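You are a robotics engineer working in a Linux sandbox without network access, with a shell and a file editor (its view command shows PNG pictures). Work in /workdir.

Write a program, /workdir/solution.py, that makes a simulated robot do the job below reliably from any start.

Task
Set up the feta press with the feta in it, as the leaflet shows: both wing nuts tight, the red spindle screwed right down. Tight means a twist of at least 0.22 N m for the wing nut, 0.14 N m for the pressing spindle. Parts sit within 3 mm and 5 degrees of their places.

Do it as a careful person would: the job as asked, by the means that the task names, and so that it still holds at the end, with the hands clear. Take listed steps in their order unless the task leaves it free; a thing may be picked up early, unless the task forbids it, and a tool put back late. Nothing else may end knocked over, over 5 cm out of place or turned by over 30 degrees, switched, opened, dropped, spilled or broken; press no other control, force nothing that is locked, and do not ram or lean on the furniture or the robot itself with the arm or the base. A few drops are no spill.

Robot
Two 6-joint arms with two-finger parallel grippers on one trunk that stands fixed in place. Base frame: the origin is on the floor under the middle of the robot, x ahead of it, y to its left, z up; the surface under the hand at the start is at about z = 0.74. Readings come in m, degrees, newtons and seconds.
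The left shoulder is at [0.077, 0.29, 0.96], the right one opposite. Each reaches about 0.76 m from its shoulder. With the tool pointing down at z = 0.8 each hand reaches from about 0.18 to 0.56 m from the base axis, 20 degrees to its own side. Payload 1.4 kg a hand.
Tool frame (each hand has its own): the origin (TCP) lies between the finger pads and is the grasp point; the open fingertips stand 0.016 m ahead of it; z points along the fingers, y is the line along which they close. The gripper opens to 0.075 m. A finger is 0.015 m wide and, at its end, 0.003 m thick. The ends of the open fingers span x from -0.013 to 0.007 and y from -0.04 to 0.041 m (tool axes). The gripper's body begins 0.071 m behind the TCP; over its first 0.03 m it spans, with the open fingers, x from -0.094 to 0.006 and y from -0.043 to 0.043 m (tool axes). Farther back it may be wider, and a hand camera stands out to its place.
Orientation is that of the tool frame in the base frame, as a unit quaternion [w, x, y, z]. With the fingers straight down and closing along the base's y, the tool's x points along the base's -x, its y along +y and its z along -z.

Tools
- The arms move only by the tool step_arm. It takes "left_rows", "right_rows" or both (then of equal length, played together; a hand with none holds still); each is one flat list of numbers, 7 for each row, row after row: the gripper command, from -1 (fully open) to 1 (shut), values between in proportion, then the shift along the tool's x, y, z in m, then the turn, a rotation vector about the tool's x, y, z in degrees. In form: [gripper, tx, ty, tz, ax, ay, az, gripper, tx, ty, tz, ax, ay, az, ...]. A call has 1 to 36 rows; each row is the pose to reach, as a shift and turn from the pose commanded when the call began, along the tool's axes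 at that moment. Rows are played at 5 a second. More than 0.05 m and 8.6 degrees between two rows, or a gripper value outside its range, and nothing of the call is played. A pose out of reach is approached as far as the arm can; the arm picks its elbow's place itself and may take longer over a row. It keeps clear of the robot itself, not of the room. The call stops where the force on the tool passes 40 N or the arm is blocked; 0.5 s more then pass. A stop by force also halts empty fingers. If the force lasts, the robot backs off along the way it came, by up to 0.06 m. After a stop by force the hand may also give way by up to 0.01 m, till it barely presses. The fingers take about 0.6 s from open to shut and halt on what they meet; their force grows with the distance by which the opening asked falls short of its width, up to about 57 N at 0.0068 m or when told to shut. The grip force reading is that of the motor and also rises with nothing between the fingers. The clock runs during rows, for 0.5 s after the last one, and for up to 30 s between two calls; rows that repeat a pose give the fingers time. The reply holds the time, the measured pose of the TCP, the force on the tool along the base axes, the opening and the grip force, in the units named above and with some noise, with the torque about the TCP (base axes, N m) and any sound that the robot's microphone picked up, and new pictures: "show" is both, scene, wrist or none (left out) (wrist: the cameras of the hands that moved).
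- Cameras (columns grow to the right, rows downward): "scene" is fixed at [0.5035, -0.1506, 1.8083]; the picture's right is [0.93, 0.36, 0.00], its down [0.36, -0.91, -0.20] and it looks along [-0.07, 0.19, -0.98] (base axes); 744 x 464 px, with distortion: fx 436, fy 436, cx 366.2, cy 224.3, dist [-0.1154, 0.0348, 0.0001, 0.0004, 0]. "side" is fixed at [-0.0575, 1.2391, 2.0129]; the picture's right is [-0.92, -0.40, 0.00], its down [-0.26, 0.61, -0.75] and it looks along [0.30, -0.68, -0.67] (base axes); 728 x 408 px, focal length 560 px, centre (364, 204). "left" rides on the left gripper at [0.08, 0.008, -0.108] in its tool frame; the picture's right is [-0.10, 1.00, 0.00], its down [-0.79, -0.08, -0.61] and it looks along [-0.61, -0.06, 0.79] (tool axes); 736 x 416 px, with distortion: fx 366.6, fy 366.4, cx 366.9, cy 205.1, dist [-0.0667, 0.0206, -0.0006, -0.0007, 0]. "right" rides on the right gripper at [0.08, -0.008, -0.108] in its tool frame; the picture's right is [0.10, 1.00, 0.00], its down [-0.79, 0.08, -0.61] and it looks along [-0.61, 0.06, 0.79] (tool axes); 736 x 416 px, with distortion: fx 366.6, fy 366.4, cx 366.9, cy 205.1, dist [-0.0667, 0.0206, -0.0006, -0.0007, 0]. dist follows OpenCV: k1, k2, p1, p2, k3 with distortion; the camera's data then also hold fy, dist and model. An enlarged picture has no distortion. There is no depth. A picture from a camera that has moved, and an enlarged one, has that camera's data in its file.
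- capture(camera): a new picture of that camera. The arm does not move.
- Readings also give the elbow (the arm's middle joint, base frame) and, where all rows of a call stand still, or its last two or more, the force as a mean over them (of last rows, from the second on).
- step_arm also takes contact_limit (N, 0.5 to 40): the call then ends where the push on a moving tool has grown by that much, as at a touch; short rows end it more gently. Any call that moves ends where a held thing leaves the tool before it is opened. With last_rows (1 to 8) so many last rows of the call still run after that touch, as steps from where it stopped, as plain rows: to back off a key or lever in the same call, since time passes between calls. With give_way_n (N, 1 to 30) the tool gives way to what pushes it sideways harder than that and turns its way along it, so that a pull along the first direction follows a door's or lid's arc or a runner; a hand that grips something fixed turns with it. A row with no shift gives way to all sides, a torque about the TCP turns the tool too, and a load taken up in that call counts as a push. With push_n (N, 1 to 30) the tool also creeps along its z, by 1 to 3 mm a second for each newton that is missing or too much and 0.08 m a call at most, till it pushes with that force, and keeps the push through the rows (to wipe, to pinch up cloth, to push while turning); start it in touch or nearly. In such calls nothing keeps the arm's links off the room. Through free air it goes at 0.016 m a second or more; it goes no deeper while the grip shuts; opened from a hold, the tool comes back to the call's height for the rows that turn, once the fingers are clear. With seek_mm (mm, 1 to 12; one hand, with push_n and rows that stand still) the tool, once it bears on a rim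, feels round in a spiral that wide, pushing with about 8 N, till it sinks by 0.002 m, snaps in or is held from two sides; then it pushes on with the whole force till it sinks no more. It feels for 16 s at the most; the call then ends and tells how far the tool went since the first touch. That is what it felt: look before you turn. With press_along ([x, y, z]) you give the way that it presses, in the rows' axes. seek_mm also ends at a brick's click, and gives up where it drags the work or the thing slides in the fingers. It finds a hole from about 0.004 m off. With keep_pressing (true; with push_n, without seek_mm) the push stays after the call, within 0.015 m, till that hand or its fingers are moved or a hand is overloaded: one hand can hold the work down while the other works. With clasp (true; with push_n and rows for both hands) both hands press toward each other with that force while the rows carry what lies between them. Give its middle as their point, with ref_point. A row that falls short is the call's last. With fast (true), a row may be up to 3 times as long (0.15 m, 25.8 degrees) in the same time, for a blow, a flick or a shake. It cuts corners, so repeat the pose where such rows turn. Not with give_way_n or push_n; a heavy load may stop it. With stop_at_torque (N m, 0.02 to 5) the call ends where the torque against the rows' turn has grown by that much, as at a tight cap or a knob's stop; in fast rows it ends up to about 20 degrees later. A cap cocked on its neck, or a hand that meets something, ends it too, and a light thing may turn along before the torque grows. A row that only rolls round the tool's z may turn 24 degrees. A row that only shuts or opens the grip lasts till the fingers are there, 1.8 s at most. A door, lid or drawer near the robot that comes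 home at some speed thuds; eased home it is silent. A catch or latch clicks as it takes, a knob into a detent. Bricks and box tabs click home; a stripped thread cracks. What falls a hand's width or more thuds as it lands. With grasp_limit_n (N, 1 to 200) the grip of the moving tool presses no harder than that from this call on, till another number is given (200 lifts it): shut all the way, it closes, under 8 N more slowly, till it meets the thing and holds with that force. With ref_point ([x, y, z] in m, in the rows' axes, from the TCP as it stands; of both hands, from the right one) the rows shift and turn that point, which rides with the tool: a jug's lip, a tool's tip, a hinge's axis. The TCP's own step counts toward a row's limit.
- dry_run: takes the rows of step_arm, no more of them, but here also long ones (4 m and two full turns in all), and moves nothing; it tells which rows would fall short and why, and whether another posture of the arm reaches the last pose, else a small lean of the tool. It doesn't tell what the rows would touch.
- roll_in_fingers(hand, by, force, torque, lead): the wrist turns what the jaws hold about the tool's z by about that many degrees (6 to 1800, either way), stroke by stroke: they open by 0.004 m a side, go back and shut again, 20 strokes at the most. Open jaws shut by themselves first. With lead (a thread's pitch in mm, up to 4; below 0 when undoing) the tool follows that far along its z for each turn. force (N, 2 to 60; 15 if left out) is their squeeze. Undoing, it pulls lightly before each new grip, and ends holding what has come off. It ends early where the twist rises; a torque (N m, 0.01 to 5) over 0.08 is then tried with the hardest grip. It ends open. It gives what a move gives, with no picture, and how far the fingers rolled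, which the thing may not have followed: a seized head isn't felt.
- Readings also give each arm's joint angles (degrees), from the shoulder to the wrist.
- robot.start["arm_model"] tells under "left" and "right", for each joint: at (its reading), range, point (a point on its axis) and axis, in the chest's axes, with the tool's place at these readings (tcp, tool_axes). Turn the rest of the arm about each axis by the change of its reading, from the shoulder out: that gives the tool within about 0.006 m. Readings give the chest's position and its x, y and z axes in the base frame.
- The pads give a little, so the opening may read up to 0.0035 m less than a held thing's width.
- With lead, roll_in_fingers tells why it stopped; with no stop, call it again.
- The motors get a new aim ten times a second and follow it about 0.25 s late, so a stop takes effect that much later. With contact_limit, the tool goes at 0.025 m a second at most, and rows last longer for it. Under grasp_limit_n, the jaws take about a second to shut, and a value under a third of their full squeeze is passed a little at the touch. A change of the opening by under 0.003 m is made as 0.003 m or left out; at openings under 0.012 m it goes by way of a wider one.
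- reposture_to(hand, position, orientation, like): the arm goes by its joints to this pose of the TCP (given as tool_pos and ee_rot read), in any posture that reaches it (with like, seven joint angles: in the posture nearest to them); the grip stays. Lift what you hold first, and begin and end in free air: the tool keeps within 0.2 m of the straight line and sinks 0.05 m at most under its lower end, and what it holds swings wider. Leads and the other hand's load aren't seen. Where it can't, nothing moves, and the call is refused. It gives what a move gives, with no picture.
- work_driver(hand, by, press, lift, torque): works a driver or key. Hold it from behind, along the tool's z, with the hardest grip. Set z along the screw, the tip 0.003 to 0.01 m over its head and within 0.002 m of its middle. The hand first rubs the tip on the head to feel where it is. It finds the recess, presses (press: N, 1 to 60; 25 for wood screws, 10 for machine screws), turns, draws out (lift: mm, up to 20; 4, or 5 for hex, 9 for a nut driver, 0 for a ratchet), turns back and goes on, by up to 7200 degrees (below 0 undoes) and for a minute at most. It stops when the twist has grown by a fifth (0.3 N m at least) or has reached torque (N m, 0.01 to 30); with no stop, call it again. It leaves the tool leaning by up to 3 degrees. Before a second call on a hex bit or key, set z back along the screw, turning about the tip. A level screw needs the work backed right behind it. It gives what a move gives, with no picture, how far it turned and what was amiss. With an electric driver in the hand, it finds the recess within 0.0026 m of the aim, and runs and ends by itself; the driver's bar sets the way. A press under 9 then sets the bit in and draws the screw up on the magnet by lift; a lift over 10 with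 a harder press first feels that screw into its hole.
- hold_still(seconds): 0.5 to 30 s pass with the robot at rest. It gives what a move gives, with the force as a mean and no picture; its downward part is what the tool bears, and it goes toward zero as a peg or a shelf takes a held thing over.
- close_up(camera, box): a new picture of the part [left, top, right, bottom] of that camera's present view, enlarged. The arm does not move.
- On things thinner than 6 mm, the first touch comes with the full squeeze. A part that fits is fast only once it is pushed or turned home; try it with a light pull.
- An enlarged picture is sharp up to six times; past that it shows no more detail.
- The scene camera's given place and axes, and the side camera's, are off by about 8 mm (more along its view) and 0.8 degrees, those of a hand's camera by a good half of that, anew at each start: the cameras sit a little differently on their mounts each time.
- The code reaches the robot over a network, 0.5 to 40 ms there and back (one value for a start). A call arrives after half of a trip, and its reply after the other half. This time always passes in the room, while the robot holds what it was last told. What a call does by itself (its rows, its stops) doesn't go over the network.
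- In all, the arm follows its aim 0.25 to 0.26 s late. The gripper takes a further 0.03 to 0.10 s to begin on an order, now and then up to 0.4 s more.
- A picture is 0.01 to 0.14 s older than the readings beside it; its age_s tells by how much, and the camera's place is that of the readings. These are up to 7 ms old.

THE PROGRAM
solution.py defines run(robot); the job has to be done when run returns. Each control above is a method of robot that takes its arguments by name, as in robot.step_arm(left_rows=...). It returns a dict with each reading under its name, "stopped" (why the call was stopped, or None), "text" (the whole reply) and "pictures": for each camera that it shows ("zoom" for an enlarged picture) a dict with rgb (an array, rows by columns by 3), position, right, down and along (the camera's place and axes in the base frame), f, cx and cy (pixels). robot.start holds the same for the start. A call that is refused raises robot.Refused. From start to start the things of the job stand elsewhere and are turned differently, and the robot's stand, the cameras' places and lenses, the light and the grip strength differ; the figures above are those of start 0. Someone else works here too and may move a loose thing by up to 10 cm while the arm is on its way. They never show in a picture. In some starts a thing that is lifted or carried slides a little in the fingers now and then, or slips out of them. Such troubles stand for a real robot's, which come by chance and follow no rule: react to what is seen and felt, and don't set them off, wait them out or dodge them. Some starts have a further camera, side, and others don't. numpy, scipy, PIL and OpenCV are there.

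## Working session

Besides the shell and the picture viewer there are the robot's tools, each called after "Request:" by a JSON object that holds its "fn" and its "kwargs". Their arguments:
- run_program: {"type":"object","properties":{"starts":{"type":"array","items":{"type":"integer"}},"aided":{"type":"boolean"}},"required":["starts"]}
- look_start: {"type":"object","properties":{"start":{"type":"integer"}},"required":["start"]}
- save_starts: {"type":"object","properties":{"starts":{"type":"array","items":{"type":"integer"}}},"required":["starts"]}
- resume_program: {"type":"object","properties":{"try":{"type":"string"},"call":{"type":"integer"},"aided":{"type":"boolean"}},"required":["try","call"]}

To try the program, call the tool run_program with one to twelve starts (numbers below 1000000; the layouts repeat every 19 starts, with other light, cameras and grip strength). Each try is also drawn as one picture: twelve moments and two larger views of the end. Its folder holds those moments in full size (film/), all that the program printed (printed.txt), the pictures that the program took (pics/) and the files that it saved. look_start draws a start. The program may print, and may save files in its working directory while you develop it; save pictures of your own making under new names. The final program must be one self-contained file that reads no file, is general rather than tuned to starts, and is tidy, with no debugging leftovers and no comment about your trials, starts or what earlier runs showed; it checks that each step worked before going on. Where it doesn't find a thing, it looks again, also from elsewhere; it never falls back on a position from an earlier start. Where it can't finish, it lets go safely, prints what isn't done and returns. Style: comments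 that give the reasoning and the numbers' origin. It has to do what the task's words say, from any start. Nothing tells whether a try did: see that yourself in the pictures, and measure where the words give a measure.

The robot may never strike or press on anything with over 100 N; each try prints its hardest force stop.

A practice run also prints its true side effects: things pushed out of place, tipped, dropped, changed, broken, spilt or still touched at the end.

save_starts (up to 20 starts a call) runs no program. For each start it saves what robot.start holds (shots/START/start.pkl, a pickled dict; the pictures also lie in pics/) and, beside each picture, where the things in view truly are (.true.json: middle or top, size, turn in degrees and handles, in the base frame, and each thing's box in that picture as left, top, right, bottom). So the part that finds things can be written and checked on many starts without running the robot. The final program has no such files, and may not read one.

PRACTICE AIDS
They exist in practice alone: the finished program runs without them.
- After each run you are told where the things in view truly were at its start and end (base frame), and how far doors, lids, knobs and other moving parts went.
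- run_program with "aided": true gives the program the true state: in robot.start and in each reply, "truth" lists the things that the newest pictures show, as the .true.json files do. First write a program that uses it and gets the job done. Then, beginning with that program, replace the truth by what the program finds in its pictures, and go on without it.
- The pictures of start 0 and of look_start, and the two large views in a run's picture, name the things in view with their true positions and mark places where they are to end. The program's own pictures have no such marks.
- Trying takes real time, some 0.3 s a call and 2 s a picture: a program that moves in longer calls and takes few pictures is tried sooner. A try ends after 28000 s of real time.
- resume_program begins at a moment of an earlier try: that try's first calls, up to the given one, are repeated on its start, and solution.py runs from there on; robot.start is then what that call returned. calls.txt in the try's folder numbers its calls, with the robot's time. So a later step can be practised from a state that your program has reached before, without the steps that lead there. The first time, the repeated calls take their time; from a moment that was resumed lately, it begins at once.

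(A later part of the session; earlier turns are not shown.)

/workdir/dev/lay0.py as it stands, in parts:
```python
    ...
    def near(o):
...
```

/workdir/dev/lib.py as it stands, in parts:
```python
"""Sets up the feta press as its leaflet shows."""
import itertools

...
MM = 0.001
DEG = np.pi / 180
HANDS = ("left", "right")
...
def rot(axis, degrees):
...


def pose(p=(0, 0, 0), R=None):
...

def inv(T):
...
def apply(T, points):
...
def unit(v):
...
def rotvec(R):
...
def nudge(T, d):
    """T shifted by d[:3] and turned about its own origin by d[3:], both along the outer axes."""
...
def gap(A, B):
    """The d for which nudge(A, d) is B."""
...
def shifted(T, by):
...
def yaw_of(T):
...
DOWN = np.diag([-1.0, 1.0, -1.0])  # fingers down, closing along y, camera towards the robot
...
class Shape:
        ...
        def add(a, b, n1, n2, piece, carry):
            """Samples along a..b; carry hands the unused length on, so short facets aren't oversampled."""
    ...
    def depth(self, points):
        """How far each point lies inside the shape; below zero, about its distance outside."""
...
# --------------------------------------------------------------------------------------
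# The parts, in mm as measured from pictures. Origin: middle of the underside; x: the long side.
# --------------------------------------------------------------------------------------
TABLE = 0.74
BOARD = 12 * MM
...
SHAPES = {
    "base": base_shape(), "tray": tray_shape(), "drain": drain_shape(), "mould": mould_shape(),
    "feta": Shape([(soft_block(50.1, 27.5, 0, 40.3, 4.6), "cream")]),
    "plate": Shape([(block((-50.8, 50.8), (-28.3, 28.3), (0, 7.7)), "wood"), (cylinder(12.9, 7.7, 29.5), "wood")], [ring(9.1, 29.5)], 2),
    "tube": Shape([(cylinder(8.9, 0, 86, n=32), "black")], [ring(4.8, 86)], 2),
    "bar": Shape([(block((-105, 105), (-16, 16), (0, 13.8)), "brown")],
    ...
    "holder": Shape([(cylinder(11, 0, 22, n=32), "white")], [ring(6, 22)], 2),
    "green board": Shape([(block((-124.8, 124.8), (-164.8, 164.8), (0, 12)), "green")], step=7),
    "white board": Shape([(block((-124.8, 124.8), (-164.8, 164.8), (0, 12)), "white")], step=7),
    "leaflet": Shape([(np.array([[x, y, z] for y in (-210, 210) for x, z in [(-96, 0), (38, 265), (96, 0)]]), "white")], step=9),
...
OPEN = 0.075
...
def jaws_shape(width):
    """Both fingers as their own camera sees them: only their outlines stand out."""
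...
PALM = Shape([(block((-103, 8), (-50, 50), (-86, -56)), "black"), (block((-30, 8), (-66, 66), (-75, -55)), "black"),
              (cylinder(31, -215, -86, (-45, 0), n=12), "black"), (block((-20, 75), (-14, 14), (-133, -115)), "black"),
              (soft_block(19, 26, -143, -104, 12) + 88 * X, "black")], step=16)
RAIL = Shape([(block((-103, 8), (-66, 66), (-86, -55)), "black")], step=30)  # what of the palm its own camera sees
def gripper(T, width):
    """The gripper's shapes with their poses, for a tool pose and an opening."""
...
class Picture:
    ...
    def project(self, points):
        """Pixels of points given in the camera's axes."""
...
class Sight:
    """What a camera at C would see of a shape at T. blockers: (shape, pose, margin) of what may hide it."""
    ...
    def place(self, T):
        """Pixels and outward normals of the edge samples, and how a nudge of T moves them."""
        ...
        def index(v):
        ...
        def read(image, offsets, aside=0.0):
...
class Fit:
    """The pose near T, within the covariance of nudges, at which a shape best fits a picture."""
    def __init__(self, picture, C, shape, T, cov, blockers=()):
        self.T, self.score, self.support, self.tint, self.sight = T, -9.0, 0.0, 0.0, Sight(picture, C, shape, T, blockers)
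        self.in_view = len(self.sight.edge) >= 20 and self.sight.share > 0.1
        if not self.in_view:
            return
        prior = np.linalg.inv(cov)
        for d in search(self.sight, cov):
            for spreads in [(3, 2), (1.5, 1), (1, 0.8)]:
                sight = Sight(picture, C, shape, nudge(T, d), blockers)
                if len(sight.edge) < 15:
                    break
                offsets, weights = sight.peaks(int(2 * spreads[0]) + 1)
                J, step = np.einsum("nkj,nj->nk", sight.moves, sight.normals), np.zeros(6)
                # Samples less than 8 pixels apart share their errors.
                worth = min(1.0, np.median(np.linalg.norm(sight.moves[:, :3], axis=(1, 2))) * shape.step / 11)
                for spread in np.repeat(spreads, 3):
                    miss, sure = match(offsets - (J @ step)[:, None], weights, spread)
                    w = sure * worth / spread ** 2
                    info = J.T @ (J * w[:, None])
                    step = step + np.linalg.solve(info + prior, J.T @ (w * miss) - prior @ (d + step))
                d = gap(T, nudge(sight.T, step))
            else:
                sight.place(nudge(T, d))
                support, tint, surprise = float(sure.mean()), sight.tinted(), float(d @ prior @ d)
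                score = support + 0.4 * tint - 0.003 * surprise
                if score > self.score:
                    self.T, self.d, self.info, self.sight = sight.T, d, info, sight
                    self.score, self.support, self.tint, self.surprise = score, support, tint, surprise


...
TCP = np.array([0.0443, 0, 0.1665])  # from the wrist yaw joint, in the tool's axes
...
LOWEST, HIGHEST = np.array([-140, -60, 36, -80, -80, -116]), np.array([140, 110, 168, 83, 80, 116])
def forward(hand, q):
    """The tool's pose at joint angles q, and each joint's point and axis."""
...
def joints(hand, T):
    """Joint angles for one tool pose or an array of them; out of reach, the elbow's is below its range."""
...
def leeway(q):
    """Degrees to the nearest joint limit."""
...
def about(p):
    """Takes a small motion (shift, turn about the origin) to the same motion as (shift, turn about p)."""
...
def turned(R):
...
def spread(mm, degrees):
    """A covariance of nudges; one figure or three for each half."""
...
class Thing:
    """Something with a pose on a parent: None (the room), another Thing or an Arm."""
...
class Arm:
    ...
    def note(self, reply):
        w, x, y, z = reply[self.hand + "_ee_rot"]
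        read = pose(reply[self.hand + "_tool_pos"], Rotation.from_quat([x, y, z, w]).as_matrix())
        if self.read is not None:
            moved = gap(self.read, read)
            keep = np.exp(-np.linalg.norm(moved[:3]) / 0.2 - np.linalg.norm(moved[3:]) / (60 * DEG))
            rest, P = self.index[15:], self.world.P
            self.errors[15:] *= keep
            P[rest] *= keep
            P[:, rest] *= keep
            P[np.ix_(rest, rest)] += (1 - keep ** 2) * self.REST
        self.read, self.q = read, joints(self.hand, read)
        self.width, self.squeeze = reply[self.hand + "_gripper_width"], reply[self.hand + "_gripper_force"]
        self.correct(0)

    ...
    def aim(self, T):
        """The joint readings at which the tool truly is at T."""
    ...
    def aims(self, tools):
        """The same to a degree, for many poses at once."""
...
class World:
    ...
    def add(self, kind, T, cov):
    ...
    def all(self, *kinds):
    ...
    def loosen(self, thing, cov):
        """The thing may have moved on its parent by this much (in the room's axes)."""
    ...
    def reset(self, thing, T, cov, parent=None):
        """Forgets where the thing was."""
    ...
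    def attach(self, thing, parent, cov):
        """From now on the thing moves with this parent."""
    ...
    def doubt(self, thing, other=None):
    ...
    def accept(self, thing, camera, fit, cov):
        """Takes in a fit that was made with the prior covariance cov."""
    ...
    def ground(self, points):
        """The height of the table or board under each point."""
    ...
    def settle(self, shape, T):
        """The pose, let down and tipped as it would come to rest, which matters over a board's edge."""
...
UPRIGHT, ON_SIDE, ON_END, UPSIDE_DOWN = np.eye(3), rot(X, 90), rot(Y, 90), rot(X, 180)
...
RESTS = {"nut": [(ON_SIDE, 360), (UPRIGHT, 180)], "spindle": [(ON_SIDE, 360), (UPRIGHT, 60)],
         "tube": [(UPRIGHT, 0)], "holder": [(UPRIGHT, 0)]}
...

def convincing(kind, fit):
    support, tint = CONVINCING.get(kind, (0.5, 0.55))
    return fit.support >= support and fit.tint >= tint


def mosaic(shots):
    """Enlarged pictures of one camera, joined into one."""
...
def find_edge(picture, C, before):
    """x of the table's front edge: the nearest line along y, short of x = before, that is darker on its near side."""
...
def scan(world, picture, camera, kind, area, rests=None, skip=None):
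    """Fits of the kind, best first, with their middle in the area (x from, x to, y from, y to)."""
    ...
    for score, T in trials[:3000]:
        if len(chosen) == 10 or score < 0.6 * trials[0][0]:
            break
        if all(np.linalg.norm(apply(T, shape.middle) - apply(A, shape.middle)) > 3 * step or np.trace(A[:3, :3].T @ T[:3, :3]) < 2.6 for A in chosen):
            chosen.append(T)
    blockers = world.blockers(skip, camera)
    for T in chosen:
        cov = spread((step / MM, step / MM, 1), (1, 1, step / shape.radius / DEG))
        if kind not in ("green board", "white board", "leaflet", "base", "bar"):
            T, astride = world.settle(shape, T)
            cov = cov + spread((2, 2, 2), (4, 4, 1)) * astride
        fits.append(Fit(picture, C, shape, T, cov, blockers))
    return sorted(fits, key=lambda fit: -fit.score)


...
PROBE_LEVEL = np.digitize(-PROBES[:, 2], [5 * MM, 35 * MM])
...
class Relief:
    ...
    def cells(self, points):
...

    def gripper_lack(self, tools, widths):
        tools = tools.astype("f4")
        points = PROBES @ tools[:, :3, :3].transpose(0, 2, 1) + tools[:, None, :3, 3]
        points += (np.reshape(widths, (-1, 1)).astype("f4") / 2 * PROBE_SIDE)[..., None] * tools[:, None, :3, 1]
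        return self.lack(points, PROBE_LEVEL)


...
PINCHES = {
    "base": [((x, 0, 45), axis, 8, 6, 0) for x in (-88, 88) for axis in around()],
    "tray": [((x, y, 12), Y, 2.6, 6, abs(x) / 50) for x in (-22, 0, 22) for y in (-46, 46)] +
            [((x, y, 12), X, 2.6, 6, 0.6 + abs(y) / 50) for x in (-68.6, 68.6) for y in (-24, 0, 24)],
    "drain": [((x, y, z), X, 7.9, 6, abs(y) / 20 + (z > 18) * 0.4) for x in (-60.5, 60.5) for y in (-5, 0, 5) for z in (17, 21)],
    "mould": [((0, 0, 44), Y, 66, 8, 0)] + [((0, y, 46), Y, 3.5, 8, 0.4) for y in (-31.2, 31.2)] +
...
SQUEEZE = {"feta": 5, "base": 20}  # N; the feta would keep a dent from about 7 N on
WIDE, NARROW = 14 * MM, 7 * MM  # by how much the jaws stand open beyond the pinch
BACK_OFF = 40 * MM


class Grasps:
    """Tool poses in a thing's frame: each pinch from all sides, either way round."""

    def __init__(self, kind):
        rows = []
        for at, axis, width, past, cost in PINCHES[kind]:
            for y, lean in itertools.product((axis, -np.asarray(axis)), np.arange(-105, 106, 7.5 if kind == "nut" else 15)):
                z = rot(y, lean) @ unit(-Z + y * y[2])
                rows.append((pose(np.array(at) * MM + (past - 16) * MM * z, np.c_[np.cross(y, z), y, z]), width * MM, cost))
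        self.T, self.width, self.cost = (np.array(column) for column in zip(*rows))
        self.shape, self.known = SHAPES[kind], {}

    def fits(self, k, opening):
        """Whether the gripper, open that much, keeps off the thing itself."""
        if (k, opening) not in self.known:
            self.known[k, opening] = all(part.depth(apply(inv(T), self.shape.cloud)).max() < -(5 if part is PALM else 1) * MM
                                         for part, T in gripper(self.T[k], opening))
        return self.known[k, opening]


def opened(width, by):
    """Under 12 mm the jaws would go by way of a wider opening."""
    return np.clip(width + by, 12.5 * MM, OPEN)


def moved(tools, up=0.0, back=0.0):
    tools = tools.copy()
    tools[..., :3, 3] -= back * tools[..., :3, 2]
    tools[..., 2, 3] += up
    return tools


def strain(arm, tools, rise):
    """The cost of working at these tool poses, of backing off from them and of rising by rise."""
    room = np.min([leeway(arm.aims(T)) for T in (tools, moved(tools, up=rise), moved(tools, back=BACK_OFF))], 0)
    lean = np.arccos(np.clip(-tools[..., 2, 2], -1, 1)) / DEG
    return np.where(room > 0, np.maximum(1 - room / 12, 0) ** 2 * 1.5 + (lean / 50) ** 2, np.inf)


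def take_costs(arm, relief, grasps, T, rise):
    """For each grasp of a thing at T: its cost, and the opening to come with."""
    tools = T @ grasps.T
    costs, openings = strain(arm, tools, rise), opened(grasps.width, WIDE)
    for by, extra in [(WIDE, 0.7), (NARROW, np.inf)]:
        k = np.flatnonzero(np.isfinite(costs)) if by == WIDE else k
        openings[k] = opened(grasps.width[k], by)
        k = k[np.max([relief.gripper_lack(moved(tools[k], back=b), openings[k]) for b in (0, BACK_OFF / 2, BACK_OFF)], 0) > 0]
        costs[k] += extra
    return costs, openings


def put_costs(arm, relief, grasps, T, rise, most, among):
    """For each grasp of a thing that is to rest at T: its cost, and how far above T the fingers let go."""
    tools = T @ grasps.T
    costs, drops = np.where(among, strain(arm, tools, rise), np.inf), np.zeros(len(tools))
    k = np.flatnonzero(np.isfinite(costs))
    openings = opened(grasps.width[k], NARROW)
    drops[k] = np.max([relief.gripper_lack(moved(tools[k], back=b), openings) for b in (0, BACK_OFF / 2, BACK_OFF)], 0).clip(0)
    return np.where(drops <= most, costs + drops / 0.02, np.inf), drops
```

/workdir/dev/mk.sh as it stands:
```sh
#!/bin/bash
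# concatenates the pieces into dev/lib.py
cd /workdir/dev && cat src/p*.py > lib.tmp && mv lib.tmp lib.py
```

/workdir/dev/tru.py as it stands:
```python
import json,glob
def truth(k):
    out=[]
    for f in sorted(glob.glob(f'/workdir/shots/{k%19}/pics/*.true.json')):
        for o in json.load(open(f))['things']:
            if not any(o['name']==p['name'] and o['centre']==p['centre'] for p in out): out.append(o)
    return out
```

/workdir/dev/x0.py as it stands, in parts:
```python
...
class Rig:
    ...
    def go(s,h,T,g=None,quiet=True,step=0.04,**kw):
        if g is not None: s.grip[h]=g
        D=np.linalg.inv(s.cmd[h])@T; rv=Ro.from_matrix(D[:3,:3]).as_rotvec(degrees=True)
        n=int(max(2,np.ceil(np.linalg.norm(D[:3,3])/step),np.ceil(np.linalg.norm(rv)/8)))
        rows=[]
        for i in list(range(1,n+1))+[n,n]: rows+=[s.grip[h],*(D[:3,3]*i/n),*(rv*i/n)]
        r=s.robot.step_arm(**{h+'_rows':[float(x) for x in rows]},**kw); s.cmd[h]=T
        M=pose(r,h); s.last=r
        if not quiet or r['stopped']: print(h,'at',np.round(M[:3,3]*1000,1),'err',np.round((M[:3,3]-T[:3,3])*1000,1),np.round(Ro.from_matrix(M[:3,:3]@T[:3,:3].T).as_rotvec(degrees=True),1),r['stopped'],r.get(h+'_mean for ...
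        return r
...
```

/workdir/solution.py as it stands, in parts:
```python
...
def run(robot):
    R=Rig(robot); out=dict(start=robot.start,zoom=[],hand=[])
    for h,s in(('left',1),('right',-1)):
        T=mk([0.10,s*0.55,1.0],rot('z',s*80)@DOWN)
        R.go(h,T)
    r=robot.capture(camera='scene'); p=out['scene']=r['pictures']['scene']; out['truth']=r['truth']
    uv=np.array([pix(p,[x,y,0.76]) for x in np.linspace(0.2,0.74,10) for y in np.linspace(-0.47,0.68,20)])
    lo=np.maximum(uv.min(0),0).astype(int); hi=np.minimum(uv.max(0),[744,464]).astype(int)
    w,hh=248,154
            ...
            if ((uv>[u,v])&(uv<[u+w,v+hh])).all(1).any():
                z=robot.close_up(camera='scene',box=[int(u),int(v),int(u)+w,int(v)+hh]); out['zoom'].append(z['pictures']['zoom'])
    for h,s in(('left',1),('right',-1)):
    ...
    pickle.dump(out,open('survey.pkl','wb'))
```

```bash
cd /workdir; cat > dev/src/p70_rig.py <<'E'


# --------------------------------------------------------------------------------------
# Moving and looking
# --------------------------------------------------------------------------------------
class Trouble(Exception):
    """A step didn't work out as planned; it is worth another try."""


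STRIDE, SWING = 0.04, 7.5 * DEG  # the most for one row: a little under what step_arm allows
PARKED = {hand: joints(hand, pose((0.1, 0.55 * s, 1.0), rot(Z, 80 * s) @ DOWN)) for hand, s in zip(HANDS, (1, -1))}
LANDMARKS = ("base", "green board", "tray", "drain", "mould", "feta", "plate", "tube", "bar", "spindle")


def rows_apart(A, B):
    d = gap(A, B)
    return max(np.linalg.norm(d[:3]) / STRIDE, np.linalg.norm(d[3:]) / SWING)


def between(A, B, n):
    return [nudge(A, gap(A, B) * (k + 1) / n) for k in range(n)]


class Rig:
    def __init__(self, robot):
        self.robot, self.world = robot, World(robot.start)
        self.arms = list(self.world.arms.values())

    def call(self, control, **arguments):
        reply = getattr(self.robot, control)(**arguments)
        for arm in self.arms:
            if arm.hand + "_tool_pos" in reply:
                arm.note(reply)
        return reply

    def play(self, arm, readings, **options):
        """Leads the tool through poses, given as they should read. The rows count from the reading, not
        from the last command: what the arm trails by then cancels, and a stop leaves nothing to track."""
        while True:
            rows, last = [], arm.read
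            while readings and len(rows) < 36 * 7:
                n = max(int(np.ceil(rows_apart(last, readings[0]) - 0.05)), 1)
                last = between(last, readings[0], n)[0]
                readings = readings[n == 1:]
                step = inv(arm.read) @ last
                turn = rotvec(step[:3, :3]) / DEG
                rows += [arm.grip, *step[:3, 3], *turn]
                if np.linalg.norm(turn) > 165:  # a rotation vector wraps at 180 degrees
                    break
            reply = self.call("step_arm", **{arm.hand + "_rows": [float(v) for v in rows]}, **options)
            if reply["stopped"] or not readings:
                return reply

    def move(self, arm, T, **options):
        """In a straight line to the true pose T."""
        return self.play(arm, [forward(arm.hand, arm.aim(T))[0]] * 2, **options)

    def steer(self, arm, T, within):
        """The same in free air, and again while friction leaves the tool off by more than within."""
        for _ in range(4):
            if rows_apart(arm.T, T) * STRIDE < 1e-4:
                break
            if self.move(arm, T)["stopped"]:
                raise Trouble("the arm was stopped on its way")
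            miss = gap(arm.T, T)
            if np.linalg.norm(miss[:3]) < within and np.linalg.norm(miss[3:]) < within / 0.07:
                break

    def jaws(self, arm, width, **options):
        arm.grip = float(np.clip(1 - 2 * width / OPEN, -1, 1))
        return self.play(arm, [arm.read], **options)

    def route(self, arm, goal, relief):
        """Tool readings on the way to the joint readings goal: up, across by the joints, and down again,
        no higher than it takes to keep 15 mm clear. Also by how much the way fails to be clear."""
        def climb(q, level):
            T = forward(arm.hand, q)[0]
            ups = np.linspace(0, max(level - T[2, 3], 0), 6)[1:]
            return [q] + [joints(arm.hand, shifted(T, up * Z)).clip(np.minimum(LOWEST, q), np.maximum(HIGHEST, q)) for up in ups]

        load = apply(arm.held.local, arm.held.shape.cloud) if arm.held else np.zeros((1, 3))
        bent, best = arm.bent(goal), None
        for level, draw_in in itertools.product(np.arange(0.78, 1.12, 0.03), (0, 25)):
            rise, fall = climb(arm.q, level), climb(goal, level)[::-1]
            halfway = ((rise[-1] + fall[0]) / 2 + draw_in * np.array([0, -1, 0.5, 0, 0, 0])).clip(LOWEST, HIGHEST)
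            corners = rise + [halfway] + fall
            path = [q for a, b in zip(corners, corners[1:]) for q in np.linspace(a, b, int(np.abs(b - a).max() / 2.5) + 2)[1:]]
            chains = [forward(arm.hand, q + bent) for q in path]
            tools = np.array([shifted(chain[0], arm.errors[12:15]) for chain in chains])
            wrists = np.array([chain[1][3:5] for chain in chains]) - 45 * MM * Z
            lack = np.max([relief.gripper_lack(tools, arm.width, level=2), relief.lack(wrists, 2),
                           relief.lack(load @ tools[:, :3, :3].transpose(0, 2, 1) + tools[:, None, :3, 3], 2)], 0)
            lengths = np.linalg.norm(np.diff(tools[:, :3, 3], axis=0), axis=1)
            sideways = np.linalg.norm(np.diff(tools[:, :2], axis=0) * [0.1, 0.1, 0.1, 1], axis=(1, 2))
            risk = float(np.maximum(lack[1:] + 6 * MM, 0) @ sideways)
            cost = lengths.sum() + 1e4 * risk
            if best is None or cost < best[0]:
                best = cost, path, (rise[-1], fall[0]), risk
            if not risk:
                break
        _, path, corners, risk = best
        readings, last = [], arm.read
        poses = [forward(arm.hand, q)[0] for q in path]
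        for q, T, following in zip(path, poses, poses[1:] + [None]):
            at_corner = any(np.allclose(q, corner) for corner in corners) and rows_apart(last, T) > 0.05
            if following is None or at_corner or rows_apart(last, following) > 1:
                readings += [T] * (1 + at_corner)  # the arm trails, and would cut the corner
                last = T
        return readings + [last], risk

    def travel(self, arm, goal):
        for other in self.arms:
            if other is not arm:
                self.park(other)
        self.fly(arm, goal)

    def fly(self, arm, goal):
        readings, _ = self.route(arm, goal, Relief(self.world))
        if self.play(arm, readings)["stopped"]:
            raise Trouble("the arm was stopped on its way")

    def park(self, arm):
        if np.abs(arm.q - PARKED[arm.hand]).max() > 10:
            self.fly(arm, PARKED[arm.hand])

    def measure(self, thing, picture, camera, slack=None):
        """Fits the thing in the picture. True: seen and taken in. False: not there. None: out of sight.
        slack: by how much it may have moved; the filter hears of that only if it is found."""
        world = self.world
        cov = world.doubt(thing, camera) + (0 if slack is None else slack)
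        blockers = world.blockers(thing, camera)
        fit = Fit(picture, camera.T, thing.shape, thing.T, 2 * cov, blockers)
        if not fit.in_view:
            return None
        if not convincing(thing.kind, fit):
            return False
        if slack is not None:
            world.loosen(thing, slack)
        world.accept(thing, camera, fit, 2 * cov)
        return True

    def snap(self, arm):
        return Picture(self.call("capture", camera=arm.hand)["pictures"][arm.hand])

    def enlarged(self, picture, camera, points, most=4):
        """A close-up of the part of the picture that shows these points."""
        u = picture.project(apply(inv(camera.T), points))
        low, high = u.min(0) - 25, u.max(0) + 25
        size = picture.size * np.clip(((high - low) / picture.size).max(), 1 / most, 1)
        corner = np.clip((low + high - size) / 2, 0, picture.size - size)
        box = [int(v) for v in np.r_[corner, corner + size]]
        return Picture(self.call("close_up", camera=camera.kind, box=box)["pictures"]["zoom"])

    def get_bearings(self, arm, picture, skip=()):
        """Measures whatever large things the picture shows and the filter isn't sure of, largest first."""
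        for thing in sorted(self.world.all(*LANDMARKS), key=lambda t: LANDMARKS.index(t.kind)):
            unsure = np.trace(self.world.doubt(thing, arm.camera)[:3, :3]) > (1.5 * MM) ** 2
            if unsure and thing not in skip and thing is not arm.held and np.linalg.norm(thing.T[:3, 3] - arm.T[:3, 3]) < 0.4:
                if Sight(picture, arm.camera.T, thing.shape, thing.T, self.world.blockers(thing, arm.camera)).share > 0.45:
                    self.measure(thing, picture, arm.camera)

    def viewpoint(self, arm, point, distance, like):
        """Joint readings, as near to like as may be, from which the hand's camera sees the point over its fingertips."""
        mount = arm.camera.local
        seen = apply(mount, distance * unit(np.array([0, -0.2, 1])))
        turns = [rot(Z, yaw) @ DOWN @ rot(Y, lean) for yaw in range(0, 360, 15) for lean in (-15, 0, 15, 30, 45, 60)]
        tools = np.array([pose(point - R @ seen, R) for R in turns])
        q = arm.aims(tools)
        cost = np.abs(q - like) @ [0, 0, 0, 0.3, 1, 1] + 20 * np.maximum(8 - leeway(q), 0)
        cost += 1e4 * np.maximum(Relief(self.world).gripper_lack(tools, arm.width, level=2) + 30 * MM, 0)
        return q[cost.argmin()].clip(LOWEST, HIGHEST)

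    def calibrate(self, arm):
        """The fingers tell how the camera is mounted; the base, seen from two sides, how the arm errs."""
        world = self.world
        base = world.all("base")[0]
        fingers = Thing(world, "jaws", np.eye(4), spread(0.15, 0.2), arm)
        for roll in (-35, 35):
            self.travel(arm, self.viewpoint(arm, apply(base.T, 30 * MM * Z), 0.32, np.array([0, 0, 0, 60, 0, roll])))
            picture = self.snap(arm)
            fingers.shape, cov = jaws_shape(arm.width), world.doubt(fingers, arm.camera)
            fit = Fit(picture, arm.camera.T, fingers.shape, fingers.T, cov, [(RAIL, arm.T, MM)])
            if fit.support > 0.4:
                world.accept(fingers, arm.camera, fit, cov)
            self.measure(base, picture, arm.camera)
            self.get_bearings(arm, picture)

    def overview(self):
        """The table as the scene camera sees it with both arms aside, three times enlarged."""
        for arm in self.arms:
            self.park(arm)
        whole = Picture(self.call("capture", camera="scene")["pictures"]["scene"])
        x0, x1, y0, y1 = WORKPLACE
        grid = np.array(list(itertools.product(np.linspace(x0, x1, 12), np.linspace(y0, y1, 24), [TABLE + 0.02])))
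        u = whole.project(apply(inv(self.world.scene.T), grid))
        size = whole.size // 3
        low, high = np.clip([u.min(0), u.max(0) - size], 0, whole.size - size)
        shots = []
        for corner in itertools.product(*[np.linspace(a, b, int((b - a) / (0.92 * s)) + 2).astype(int) for a, b, s in zip(low, high, size)]):
            if ((u > corner) & (u < corner + size)).all(1).any():
                shots.append(self.call("close_up", camera="scene", box=[int(v) for v in (*corner, *(corner + size))])["pictures"]["zoom"])
        return whole, mosaic(shots)

    def area(self):
        """Where on the table a loose thing can be."""
        x0, x1, y0, y1 = WORKPLACE
        return max(x0, (self.world.edge or 0) - 0.02), x1, y0, y1

    def discover(self, kind, picture, camera, area=None, rests=None):
        """Adds the most convincing thing of the kind in the picture to the world."""
        world = self.world
        for fit in scan(world, picture, camera, kind, area or self.area(), rests):
            if convincing(kind, fit):
                T, astride = (fit.T, False) if kind in UNSETTLED else world.settle(SHAPES[kind], level(fit.T, kind))
                if kind in UNSETTLED:
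                    T = pose(np.r_[T[:2, 3], world.ground(T[:3, 3]) + 10 * MM if kind == "bar" else TABLE], rot(Z, yaw_of(T)))
                thing = world.add(kind, fit.T if astride else T, spread((10, 10, 3), (5, 5, 5)) if astride else spread((15, 15, 0.7), (0.4, 0.4, 5)))
                if self.measure(thing, picture, camera):
                    return thing
                world.things.remove(thing)
        return None

    def survey(self):
        world = self.world
        whole, picture = self.overview()
        base = self.discover("base", picture, world.scene)
        x, y = base.T[:2, 3]
        leaflet = self.discover("leaflet", whole, world.scene, (x + 0.15, x + 0.45, y - 0.3, y + 0.3))
        world.edge = find_edge(whole, world.scene.T, x - 0.12)
        for kind in ("green board", "white board"):
            self.discover(kind, picture, world.scene, (x - 0.15, x + 0.12, y - 0.45, y + 0.45))
        for kind in ("bar", "drain", "mould", "plate", "tube", "tube", "spindle", "tray", "feta", "nut", "nut"):
            self.discover(kind, picture, world.scene)
        return picture
E
python3 - <<'E'
import re
p='/workdir/dev/src/p60_plan.py'; s=open(p).read()
s=s.replace("def gripper_lack(self, tools, widths):","def gripper_lack(self, tools, widths, level=PROBE_LEVEL):").replace("return self.lack(points, PROBE_LEVEL)","return self.lack(points, level)")
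open(p,'w').write(s)
p='/workdir/dev/src/p50_survey.py'; s=open(p).read()
s=s.replace('''def convincing(kind, fit):''','''WORKPLACE = 0.15, 0.76, -0.5, 0.72  # x and y of all that the arms can reach on the table
UNSETTLED = ("green board", "white board", "leaflet", "base", "bar")  # these stand level


def level(T, kind):
    """T, set straight into the nearest way of resting."""
    rest = max((rest for rest, _ in RESTS.get(kind, [(UPRIGHT, 0)])), key=lambda rest: rest[2] @ T[2, :3])
    R = Rotation.align_vectors([Z], [T[:3, :3] @ rest[2]])[0].as_matrix() @ T[:3, :3]
    return pose(apply(T, SHAPES[kind].middle) - R @ SHAPES[kind].middle, R)


def convincing(kind, fit):''').replace('if kind not in ("green board", "white board", "leaflet", "base", "bar"):','if kind not in UNSETTLED:').replace("0.4)}\n\n\nWORKPLACE","0.4)}\nWORKPLACE")
open(p,'w').write(s)
E
bash dev/mk.sh; cd dev; python3 - <<'E'
from lib import *
from tru import truth
print(PARKED)
for k in range(19):
    t={o['name']:o for o in truth(k)}
    b=t['press base']['centre']
    print(k,b[:2],*[(n.split()[0],np.round(np.array(t[n]['centre'][:2])-b[:2],3).tolist(),t[n].get('yaw')) for n in t if 'board' in n or 'leaf' in n])
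print(set(o['name'] for k in range(19) for o in truth(k)))
E
```

```text
{'left': array([80.77425263,  5.62749346, 94.13711234, 80.23539419,  0.        ,
        0.77425263]), 'right': array([-80.77425263,   5.62749346,  94.13711234,  80.23539419,
         0.        ,  -0.77425263])}
0 [0.544, 0.073] ('green', [-0.034, -0.27], -89.0) ('white', [-0.04, 0.267], -80.0)
1 [0.513, 0.056] ('green', [0.021, -0.252], -92.0) ('white', [-0.017, 0.302], -90.0)
2 [0.417, 0.095] ('green', [-0.026, -0.243], -89.0) ('white', [0.006, 0.244], -89.0) ('feta', [0.317, -0.032], -82.0)
3 [0.449, 0.161] ('green', [-0.004, -0.3], -84.0) ('white', [0.018, 0.308], -87.0) ('feta', [0.303, -0.058], -88.0)
4 [0.495, 0.131] ('white', [-0.027, 0.269], -93.0) ('green', [-0.024, -0.276], -94.0)
5 [0.426, 0.118] ('white', [-0.018, 0.277], -92.0) ('green', [-0.002, -0.295], -94.0)
6 [0.555, 0.138] ('white', [-0.024, 0.26], -90.0) ('green', [-0.051, -0.293], -89.0)
7 [0.525, 0.189] ('white', [-0.044, 0.252], -90.0)
8 [0.385, 0.229] ('white', [0.012, 0.284], -90.0) ('green', [0.046, -0.278], -92.0)
9 [0.536, 0.152] ('green', [-0.037, -0.256], -90.0) ('white', [-0.032, 0.277], -90.0)
10 [0.499, 0.029] ('green', [-0.031, -0.279], -81.0) ('white', [-0.038, 0.269], -100.0)
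11 [0.439, 0.016] ('green', [0.015, -0.27], -102.0) ('white', [0.035, 0.286], -86.0)
12 [0.466, 0.125] ('green', [0.015, -0.339], -86.0) ('white', [-0.009, 0.21], -90.0)
13 [0.452, 0.199] ('white', [0.016, 0.308], -96.0) ('green', [0.005, -0.254], -90.0)
14 [0.507, 0.08] ('green', [-0.011, -0.295], -82.0) ('white', [0.004, 0.273], -102.0)
15 [0.392, 0.158] ('green', [0.016, -0.267], -90.0) ('white', [0.027, 0.282], -85.0) ('feta', [0.342, 0.07], -88.0)
16 [0.54, 0.135] ('white', [-0.053, 0.267], -89.0) ('green', [-0.025, -0.267], -101.0)
17 [0.45, 0.025] ('green', [-0.023, -0.275], -87.0) ('white', [-0.052, 0.257], -91.0)
18 [0.409, -0.007] ('white', [-0.043, 0.261], -97.0) ('green', [-0.039, -0.268], -95.0) ('feta', [0.266, 0.035], -91.0)
{'pressing plate', 'press base', 'pressing spindle', 'white prep board', 'red lead', 'drip tray', 'cross bar', 'blue lead', 'green prep board', 'wing nut', 'feta press leaflet', 'feta block', 'drain plate', 'spacer tube', 'cheese mould'}
```

```bash
cd /workdir; python3 - <<'E'
p='/workdir/dev/src/p60_plan.py'; s=open(p).read()
i=s.index('class Grasps:')
s=s[:i]+'''def opened(width, by):
    """Under 12 mm the jaws would go by way of a wider opening."""
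    return np.clip(width + by, 12.5 * MM, OPEN)


@functools.cache
def grasps_of(kind):
    """Tool poses in a thing's frame, each pinch from all sides and either way round; their widths and costs."""
    rows, cloud = [], SHAPES[kind].cloud
    for at, axis, width, past, cost in PINCHES[kind]:
        for y, lean in itertools.product((axis, -np.asarray(axis)), np.arange(-105, 106, 7.5 if kind == "nut" else 15)):
            z = rot(y, lean) @ unit(-Z + y * y[2])
            T = pose(np.array(at) * MM + (past - 16) * MM * z, np.c_[np.cross(y, z), y, z])
            if all(part.depth(apply(inv(at), cloud)).max() < -(5 if part is PALM else 0.8) * MM
                   for by in (NARROW / 2, WIDE) for part, at in gripper(T, min(width * MM + by, OPEN))):
                rows.append((T, width * MM, cost))
    return [np.array(column) for column in zip(*rows)]


def moved(tools, up=0.0, back=0.0):
    tools = tools.copy()
    tools[..., :3, 3] -= back * tools[..., :3, 2]
    tools[..., 2, 3] += up
    return tools


def strain(arm, tools, rise):
    """The cost of working at these tool poses, of backing off from them and of rising by rise."""
    room = np.min([leeway(arm.aims(T)) for T in (tools, moved(tools, up=rise), moved(tools, back=BACK_OFF))], 0)
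    lean = np.arccos(np.clip(-tools[..., 2, 2], -1, 1)) / DEG
    return np.where(room > 0, np.maximum(1 - room / 12, 0) ** 2 * 1.5 + (lean / 50) ** 2, np.inf)


def way_in(relief, tools, openings):
    """By how much the gripper would have to rise to come clear along its own axis to each pose."""
    return np.max([relief.gripper_lack(moved(tools, back=back), openings) for back in (0, BACK_OFF / 2, BACK_OFF)], 0)


def take_costs(arm, relief, tools, widths, costs):
    """Adds to the costs that of taking hold at each tool pose."""
    costs = costs + strain(arm, tools, LIFT)
    k = np.flatnonzero(np.isfinite(costs))
    for by, extra in [(WIDE, 0.7), (NARROW, np.inf)]:
        k = k[way_in(relief, tools[k], opened(widths[k], by)) > 0]
        costs[k] += extra
    return costs


def put_costs(arm, relief, tools, widths, costs, seat):
    """Adds to the costs that of letting go at each tool pose, or as far above it as the seat allows."""
    costs = costs + strain(arm, tools, seat.entry + HOVER)
    k = np.flatnonzero(np.isfinite(costs))
    falls = way_in(relief, tools[k], opened(widths[k], NARROW)).clip(0)
    costs[k] += np.where(falls <= seat.fall, falls / 0.02, np.inf)
    return costs


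class Seat:
    """Where a thing is to rest on another (None: in the room). entry: how far above that it meets
    what guides it; fall: from how far above that it may be let go if the fingers lack room."""

    def __init__(self, on, local, entry=0.0, fall=0.0):
        self.on, self.local, self.entry, self.fall = on, local, entry, fall

    @property
    def T(self):
        return self.local if self.on is None else self.on.T @ self.local


def free_seats(world, relief, kind, near, count):
    """Level places on and between the boards where the kind can be put down for a new grip; the
    nearer to the points near, the more of them."""
    rng, shape = np.random.default_rng(), SHAPES[kind]
    boards = np.array([board.T[:2, 3] for board in world.all("green board", "white board")])
    low, high = boards.min(0) - (0.17, 0.12), boards.max(0) + (0.17, 0.12)
    low[0] = max(low[0], world.edge + 0.02)
    rests, seats = RESTS.get(kind, [(UPRIGHT, 180)]), []
    for _ in range(40 * count):
        at = near[rng.integers(len(near))][:2] + rng.normal(size=2) * rng.uniform(0.04, 0.2)
        R = rot(Z, rng.uniform(0, 360)) @ rests[rng.integers(len(rests))][0]
        points = np.r_[at, 0] + (shape.cloud - shape.middle) @ R.T
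        around_it = np.vstack([points + 8 * MM * way for way in (X, -X, Y, -Y)])
        heights = relief.height.take(relief.cells(around_it))
        if np.ptp(heights) < 2 * MM and heights[0] < TABLE + 1.5 * BOARD and ((points[:, :2] > low) & (points[:, :2] < high)).all():
            seats.append(Seat(None, pose(np.r_[at, heights.mean() - points[:, 2].min()] - R @ shape.middle, R)))
            if len(seats) == count:
                break
    return seats


def next_leg(world, thing, seats):
    """The arm, grasp and seat of the first leg of the best way to bring a thing to one of the seats.
    Where one grip can't do it well, the way leads over one or two places on the table."""
    arms, (grasps, widths, own) = list(world.arms.values()), grasps_of(thing.kind)
    relief = Relief(world, [thing])

    def taking(T, among):
        return np.array([take_costs(arm, relief, T @ grasps, widths, np.where(ok, own, np.inf)) for arm, ok in zip(arms, among)])

    def putting(seat, among):
        return np.array([put_costs(arm, relief, seat.T @ grasps, widths, np.where(ok, 0.0, np.inf), seat) for arm, ok in zip(arms, among)])

    every = np.ones((2, len(grasps)), bool)
    first, last = taking(thing.T, every), np.array([putting(seat, every) for seat in seats])
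    totals, stops = first + last, list(seats)
    for count, among in [(250, (np.isfinite(first), np.isfinite(last).any(0))), (300, (every, every))]:
        if totals.min() < (REGRIP + 1.5 if among[0] is not every else np.inf):
            break
        places = free_seats(world, relief, thing.kind, [thing.T[:3, 3], seats[0].T[:3, 3]], count)
        if not places:
            break
        down = np.array([putting(place, among[0]) for place in places]) + REGRIP
        up = np.array([taking(place.T, among[1]) for place in places])
        onward = (up + last.min(0)).min((1, 2))
        if among[0] is every:
            onward = (up + (down + onward[:, None, None]).min(0)).min((1, 2))
        totals, stops = np.concatenate([totals, first + down + onward[:, None, None]]), stops + places
    if not np.isfinite(totals.min()):
        return None
    stop, arm, k = np.unravel_index(totals.argmin(), totals.shape)
    return arms[arm], grasps[k], widths[k], stops[stop]
'''
s=s.replace("BACK_OFF = 40 * MM\n","BACK_OFF, LIFT, HOVER = 40 * MM, 26 * MM, 12 * MM  # LIFT clears the pegs, cradles and holder\nREGRIP = 1.5  # the cost of putting a thing down on the way; leaning the tool by 50 degrees costs 1\n")
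open(p,'w').write(s)
p='/workdir/dev/src/p00_head.py'; s=open(p).read()
s=s.replace("import itertools","import functools\nimport itertools"); open(p,'w').write(s)
p='/workdir/dev/src/p70_rig.py'; s=open(p).read()
i=s.index('    def measure('); j=s.index('    def snap(')
s=s[:i]+'''    def measure(self, thing, picture, camera, *slacks):
        """Fits the thing in the picture. True: seen and taken in. False: not there. None: out of sight.
        slacks: by how much it may have moved, likeliest first; a later one has to fit clearly better."""
        world, best = self.world, None
        blockers = world.blockers(thing, camera)
        for k, slack in enumerate(slacks or [np.zeros((6, 6))]):
            cov = 2 * (world.doubt(thing, camera) + slack)  # wide, since the filter tends to be too sure
            fit = Fit(picture, camera.T, thing.shape, thing.T, cov, blockers)
            if not fit.in_view:
                return None
            if convincing(thing.kind, fit) and (best is None or fit.score - 0.05 * k > best[0]):
                best = fit.score - 0.05 * k, fit, cov, slack
        if best is None:
            return False
        _, fit, cov, slack = best
        world.loosen(thing, slack)
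        world.accept(thing, camera, fit, cov)
        return True

'''+s[j:]
open(p,'w').write(s)
E
cat > dev/src/p80_handle.py <<'E'


# --------------------------------------------------------------------------------------
# Taking and putting
# --------------------------------------------------------------------------------------
class Lost(Trouble):
    """A thing isn't where it was believed to be."""


NUDGED, PUSHED = spread((0.7, 0.7, 0.3), (0.3, 0.3, 0.7)), spread((10, 10, 1), (1, 1, 12))


def in_fingers(arm, thing, mm, degrees):
    """A covariance of nudges of a thing, given about the TCP and along the tool's axes."""
    A = about(thing.T[:3, 3] - arm.T[:3, 3]) @ turned(arm.T[:3, :3])
    return A @ spread(mm, degrees) @ A.T


class Hands(Rig):
    def look_at(self, arm, thing, *slacks, picture=None):
        """Measures the thing with the arm's camera, enlarged if it is small in the picture."""
        picture = picture or self.snap(arm)
        self.get_bearings(arm, picture, [thing])
        seen = self.measure(thing, picture, arm.camera, *slacks)
        points = apply(thing.T, thing.shape.points)
        if seen is not None and (np.ptp(picture.project(apply(inv(arm.camera.T), points)), axis=0) < 0.45 * picture.size).all():
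            seen = self.measure(thing, self.enlarged(picture, arm.camera, points), arm.camera, *([] if seen else slacks))
        return seen

    def approach(self, arm, thing, grasp, width):
        """Brings the open fingers round the thing, looking again as they get near."""
        def tool(back):
            return moved(thing.T @ grasp, back=back)

        def room(by):
            return way_in(Relief(self.world, [thing]), tool(0)[None], opened(width, by))[0]

        far = moved(tool(BACK_OFF), up=35 * MM)
        arm.grip = -1.0
        self.travel(arm, arm.aim(far).clip(LOWEST, HIGHEST))
        before = thing.T
        if not self.look_at(arm, thing, NUDGED, PUSHED):
            raise Lost(f"the {thing.kind} isn't there")
        if room(NARROW) > 3 * MM or leeway(arm.aim(tool(0))) < -2:
            raise Trouble(f"the {thing.kind} lies otherwise than planned")
        arm.grip = 1 - 2 * float(opened(width, NARROW if room(WIDE) > 0 else WIDE)) / OPEN
        self.steer(arm, tool(25 * MM), 1.5 * MM)
        if not self.look_at(arm, thing, NUDGED, PUSHED):
            raise Lost(f"the {thing.kind} isn't there")
        self.steer(arm, tool(20 * MM), MM)
        if self.move(arm, tool(0), contact_limit=5)["stopped"] and np.linalg.norm(gap(arm.T, tool(0))[:3]) > 2.5 * MM:
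            self.move(arm, tool(BACK_OFF))
            raise Trouble(f"the fingers met something on their way to the {thing.kind}")
        self.steer(arm, tool(0), MM)

    def grip(self, arm, thing, width):
        self.jaws(arm, 0, grasp_limit_n=SQUEEZE.get(thing.kind, 30))
        if not max(width - 5 * MM, 0.4 * MM) < arm.width < width + 3 * MM:
            self.let_go(arm, width)
            raise Trouble(f"the fingers missed the {thing.kind}")

    def take(self, arm, thing, grasp, width):
        world = self.world
        self.approach(arm, thing, grasp, width)
        self.grip(arm, thing, width)
        # The pads have centred the thing and set it square between them.
        off = gap(np.eye(4), inv(arm.T) @ thing.T @ grasp) * [1, 0, 1, 0, 1, 0]
        world.reset(thing, arm.T @ nudge(np.eye(4), off) @ inv(grasp), in_fingers(arm, thing, (0.8, 0.5, 0.8), (1, 1.5, 1)), arm)
        arm.held = thing
        self.move(arm, moved(arm.T, up=LIFT))
        self.check_hold(arm)

    def check_hold(self, arm, picture=None):
        thing = arm.held
        if not self.look_at(arm, thing, in_fingers(arm, thing, 0.3, 0.4), in_fingers(arm, thing, (4, 1, 4), (3, 12, 3)), picture=picture):
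            raise Lost(f"the {thing.kind} isn't in the fingers")

    def let_go(self, arm, width):
        """Opens the jaws no wider than needed, and backs off."""
        self.jaws(arm, float(opened(width, NARROW)))
        arm.held = None
        self.move(arm, moved(arm.T, back=BACK_OFF))

    def put(self, arm, seat, width):
        world, thing = self.world, arm.held

        def tool(up):
            return moved(seat.T @ inv(thing.local), up=up)

        def look():
            picture = self.snap(arm)
            guide = seat.on
            guides = [] if guide is None else [guide] if guide.parent is None else [guide.parent, guide]
            for guide in guides:
                self.measure(guide, picture, arm.camera, *([NUDGED, PUSHED] if guide.parent is None else []))
            self.check_hold(arm, picture)

        self.travel(arm, arm.aim(tool(seat.entry + 35 * MM)).clip(LOWEST, HIGHEST))
        look()
        self.steer(arm, tool(seat.entry + HOVER), MM)
        for attempt in range(4):
            look()
            fall = max(way_in(Relief(world), tool(0)[None], opened(width, NARROW))[0], 0)
            self.steer(arm, tool(seat.entry + 3 * MM), (0.5 if seat.entry else 2) * MM)
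            self.move(arm, tool(fall or -1.5 * MM), contact_limit=4)
            if thing.T[2, 3] - seat.T[2, 3] < fall + 2.5 * MM:
                break
            self.move(arm, moved(arm.T, up=tool(seat.entry + 6 * MM)[2, 3] - arm.T[2, 3]))
        else:
            raise Trouble(f"the {thing.kind} doesn't go down into its place")
        rests_at = pose(np.r_[thing.T[:2, 3], seat.T[2, 3]], seat.T[:3, :3])
        on = None if seat.on is None else world.all("base")[0]
        world.attach(thing, on, spread(0, 0))
        self.let_go(arm, width)
        if on is None:
            world.loosen(thing, spread((1.5, 1.5, 1), (1, 1, 3)))
        else:
            world.reset(thing, seat.T, spread((0.8, 0.8, 0.5), (0.4, 0.4, 0.7)), on)
        if self.look_at(arm, thing, spread(0, 0), spread(3, 4)) is False:
            raise Lost(f"the {thing.kind} isn't where it was put")

    def bring(self, thing, seats):
        for _ in range(6):
            leg = next_leg(self.world, thing, seats)
            if leg is None:
                raise Trouble(f"no way to bring the {thing.kind} to its place")
            arm, grasp, width, seat = leg
            self.take(arm, thing, grasp, width)
            self.put(arm, seat, width)
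            if seat in seats:
                return
E
cat > dev/dv.py <<'E'
"""Development wrapper: logging, truth, checkpoints."""
import sys,os,time,pickle,glob,traceback,functools
import lib
from lib import *
np.set_printoptions(suppress=True,linewidth=220,precision=1)
KIND={'press base':'base','drip tray':'tray','drain plate':'drain','cheese mould':'mould','feta block':'feta','pressing plate':'plate','spacer tube':'tube','cross bar':'bar','wing nut':'nut','pressing spindle':'spindle','green prep board':'green board','white prep board':'white board'}
S=dict(n=0,t=0,f=None,pic=0,depth=0)
def log(*a):
    if S['f'] is None: S['f']=open('log.txt','w',buffering=1)
    print('%4d %6.1f'%(S['n'],S['t'])+' '*S['depth'],*a,file=S['f'])
def mm(d): return np.r_[d[:3]/MM,d[3:]/DEG]
def overlay(w,pic,cam,name,things=None,scale=1):
    im=pic.rgb[:,:,::-1].copy()
    for t in things or w.things:
        if t.shape is None or (things is None and t.kind in('cradle','peg')): continue
        s=Sight(pic,cam.T,t.shape,t.T,w.blockers(t,cam))
        if len(s.edge):
            for u in s.pixels: cv2.circle(im,(int(u[0]*16),int(u[1]*16)),12,(255,0,255),-1,cv2.LINE_AA,4)
    os.makedirs('ov',exist_ok=True); cv2.imwrite('ov/'+name+'.jpg',cv2.resize(im,None,fx=scale,fy=scale,interpolation=cv2.INTER_AREA))
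def patch(cls,name):
    def deco(f):
        old=getattr(cls,name)
        @functools.wraps(old)
        def new(*a,**k): return f(old,*a,**k)
        setattr(cls,name,new)
    return deco
@patch(Rig,'call')
def _(old,s,control,**a):
    S['n']+=1
    try: r=old(s,control,**a)
    except Exception as e:
        log('REFUSED',control,e); raise
    S['t']=r.get('time_s',S['t']); S['last']=r
    if 'truth' in r and r['truth']: S['truth']=r['truth']
    if control not in('capture','close_up'):
        hs=[h for h in HANDS if h+'_rows' in a] or [a.get('hand','left')]
        for h in hs:
            arm=s.world.arms[h]; o={k:v for k,v in a.items() if not k.endswith('rows')}
            log(control[:4],h[0],len(a.get(h+'_rows',[]))//7,o or '','p',arm.T[:3,3]/MM,'q',arm.q.round().astype(int),'w%.1f g%.0f'%(arm.width/MM,arm.squeeze),'F',r.get(h+'_mean force',r[h+'_wrist_force']),'M',r[h+'_torque'],('STOP '+str(r['stopped'])) if r['stopped'] else '')
        extra=[l for l in r['text'].split('\n') if not l.startswith(('time_s','left_','right_','chest','truth')) and l.strip()]
        if extra: log('   text:',' | '.join(extra)[:500])
    return r
FITS=[]
@patch(Fit,'__init__')
def _(old,s,*a,**k):
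    old(s,*a,**k); FITS.append(s); del FITS[:-5]
@patch(Rig,'measure')
def _(old,s,thing,picture,camera,*slacks):
    FITS.clear(); w=s.world; T0=inv(camera.T)@thing.T; L0=thing.T; r=old(s,thing,picture,camera,*slacks)
    if r is not None:
        d=gap(L0,thing.T if False else camera.T@T0); d=gap(camera.T@T0,thing.T); c=np.sqrt(np.diag(w.doubt(thing,camera)))
        log('  see',thing.kind,camera.kind,'f%d'%picture.f[0],r,' '.join('[%.2f %.2f n%d s%.0f]'%(f.support,f.tint,len(f.sight.edge),getattr(f,'surprise',0)) for f in FITS),'d',mm(d),'sd',mm(c))
        if S.get('ov',1) and (slacks or r is False) and camera.kind!='scene': overlay(w,picture,camera,'%04d_%s'%(S['n'],thing.kind.replace(' ','')),[thing])
    elif slacks: log('  see',thing.kind,'out of sight')
    return r
@patch(Rig,'steer')
def _(old,s,arm,T,within):
    old(s,arm,T,within); log('  steer miss',mm(gap(T,arm.T)))
@patch(Rig,'route')
def _(old,s,arm,goal,relief):
    t=time.process_time(); r=old(s,arm,goal,relief); log('  route rows',len(r[0]),'risk %.1f'%(r[1]*1e6),'cpu %.1f'%(time.process_time()-t)); return r
def trace(cls,*names):
    for name in names:
        def f(old,s,*a,name=name,**k):
            log('>>',name,*[getattr(x,'kind',None) or getattr(x,'hand','') for x in a]); S['depth']+=1
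            try: return old(s,*a,**k)
            except Trouble as e:
                log('!!',name,e); raise
            finally: S['depth']-=1
        patch(cls,name)(f)
trace(Hands,'take','put','let_go','check_hold'); trace(Rig,'calibrate','survey')
@patch(lib,'next_leg')
def _(old,world,thing,seats):
    t=time.process_time(); r=old(world,thing,seats)
    if r: log('leg',thing.kind,r[0].hand,'grasp',r[1][:3,3]/MM,'z',r[1][:3,2].round(2).tolist(),'y',r[1][:3,1].round(2).tolist(),'direct' if r[3] in seats else 'via %s'%(r[3].T[:3,3]/MM),'cpu %.1f'%(time.process_time()-t))
    return r
def compare(w,truth):
    out=[]
    for t in w.things:
        c=apply(t.T,t.shape.middle); e=[c-o['centre'] for o in truth if KIND.get(o['name'])==t.kind]
        if e: out.append('%s %s'%(t.kind,(min(e,key=np.linalg.norm)/MM).round().astype(int)))
    return ' '.join(out)
def save(rig,name):
    r=rig.robot; rig.robot=None; pickle.dump((rig,S['n']),open('ck_%s.pkl'%name,'wb')); rig.robot=r; log('CHECKPOINT',name,'after call',S['n'])
def resume(robot):
    """the checkpoint whose time and readings match robot.start"""
    if robot.start['time_s']==0: return None,None
    k=os.getcwd().split('start')[-1]; best=None
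    for f in sorted(glob.glob('/workdir/runs/*_start%s/ck_*.pkl'%k),reverse=True):
        rig,n=pickle.load(open(f,'rb'))
        e=max(np.linalg.norm(a.read[:3,3]-robot.start[a.hand+'_tool_pos']) for a in rig.arms)+abs(getattr(rig,'_t',0)-robot.start['time_s'])*1e-4
        if best is None or e<best[0]-1e-7: best=e,rig,n,f
    e,rig,n,f=best; rig.robot=robot; S['n']=n; log('resumed',f,e); return rig,f.split('ck_')[-1][:-4]
_save=save
def save(rig,name): rig._t=S['t']; _save(rig,name)
E
cat > solution.py <<'E'
import sys; sys.path.insert(0,'/workdir/dev')
from dv import *
def run(robot):
    R=Hands(robot); w=R.world
    try:
        pic=R.survey(); tr=robot.start['truth']+S.get('truth',[]); log('edge',w.edge,[t.kind for t in w.things]); log(compare(w,tr)); overlay(w,pic,w.scene,'survey',scale=0.7)
        for a in R.arms: R.calibrate(a); log('errors',a.errors[:12]/DEG,a.errors[12:15]/MM)
        log(compare(w,tr)); save(R,'cal')
        one=lambda k:w.all(k)[0]; base=one('base')
        def seats(on,z,entry,fall=0): return [Seat(on,pose(z*MM*Z,rot(Z,a)),entry*MM,fall*MM) for a in(0,180)]
        R.bring(one('tray'),seats(base,25,5.7,2)); save(R,'tray')
        R.bring(one('drain'),seats(one('tray'),3,14.6,5)); save(R,'drain')
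        R.bring(one('mould'),seats(one('drain'),6,21.5,2)); save(R,'mould')
        R.bring(one('feta'),seats(one('mould'),0,55,32)); save(R,'feta')
        R.bring(one('plate'),seats(one('mould'),40.3,14.7,2)); save(R,'plate')
    except Exception as e:
        log(traceback.format_exc()); print(repr(e))
E
bash dev/mk.sh; cd dev; python3 -c "
from lib import *
import time
for k in PINCHES:
    t=time.time(); g=grasps_of(k); print(k,len(g[0]),round(time.time()-t,1))
"
```

```text
base 224 4.2
tray 156 0.7
drain 224 0.9
mould 94 0.5
feta 30 0.1
plate 242 0.7
tube 360 0.4
bar 268 1.5
nut 116 0.1
spindle 204 0.4
```

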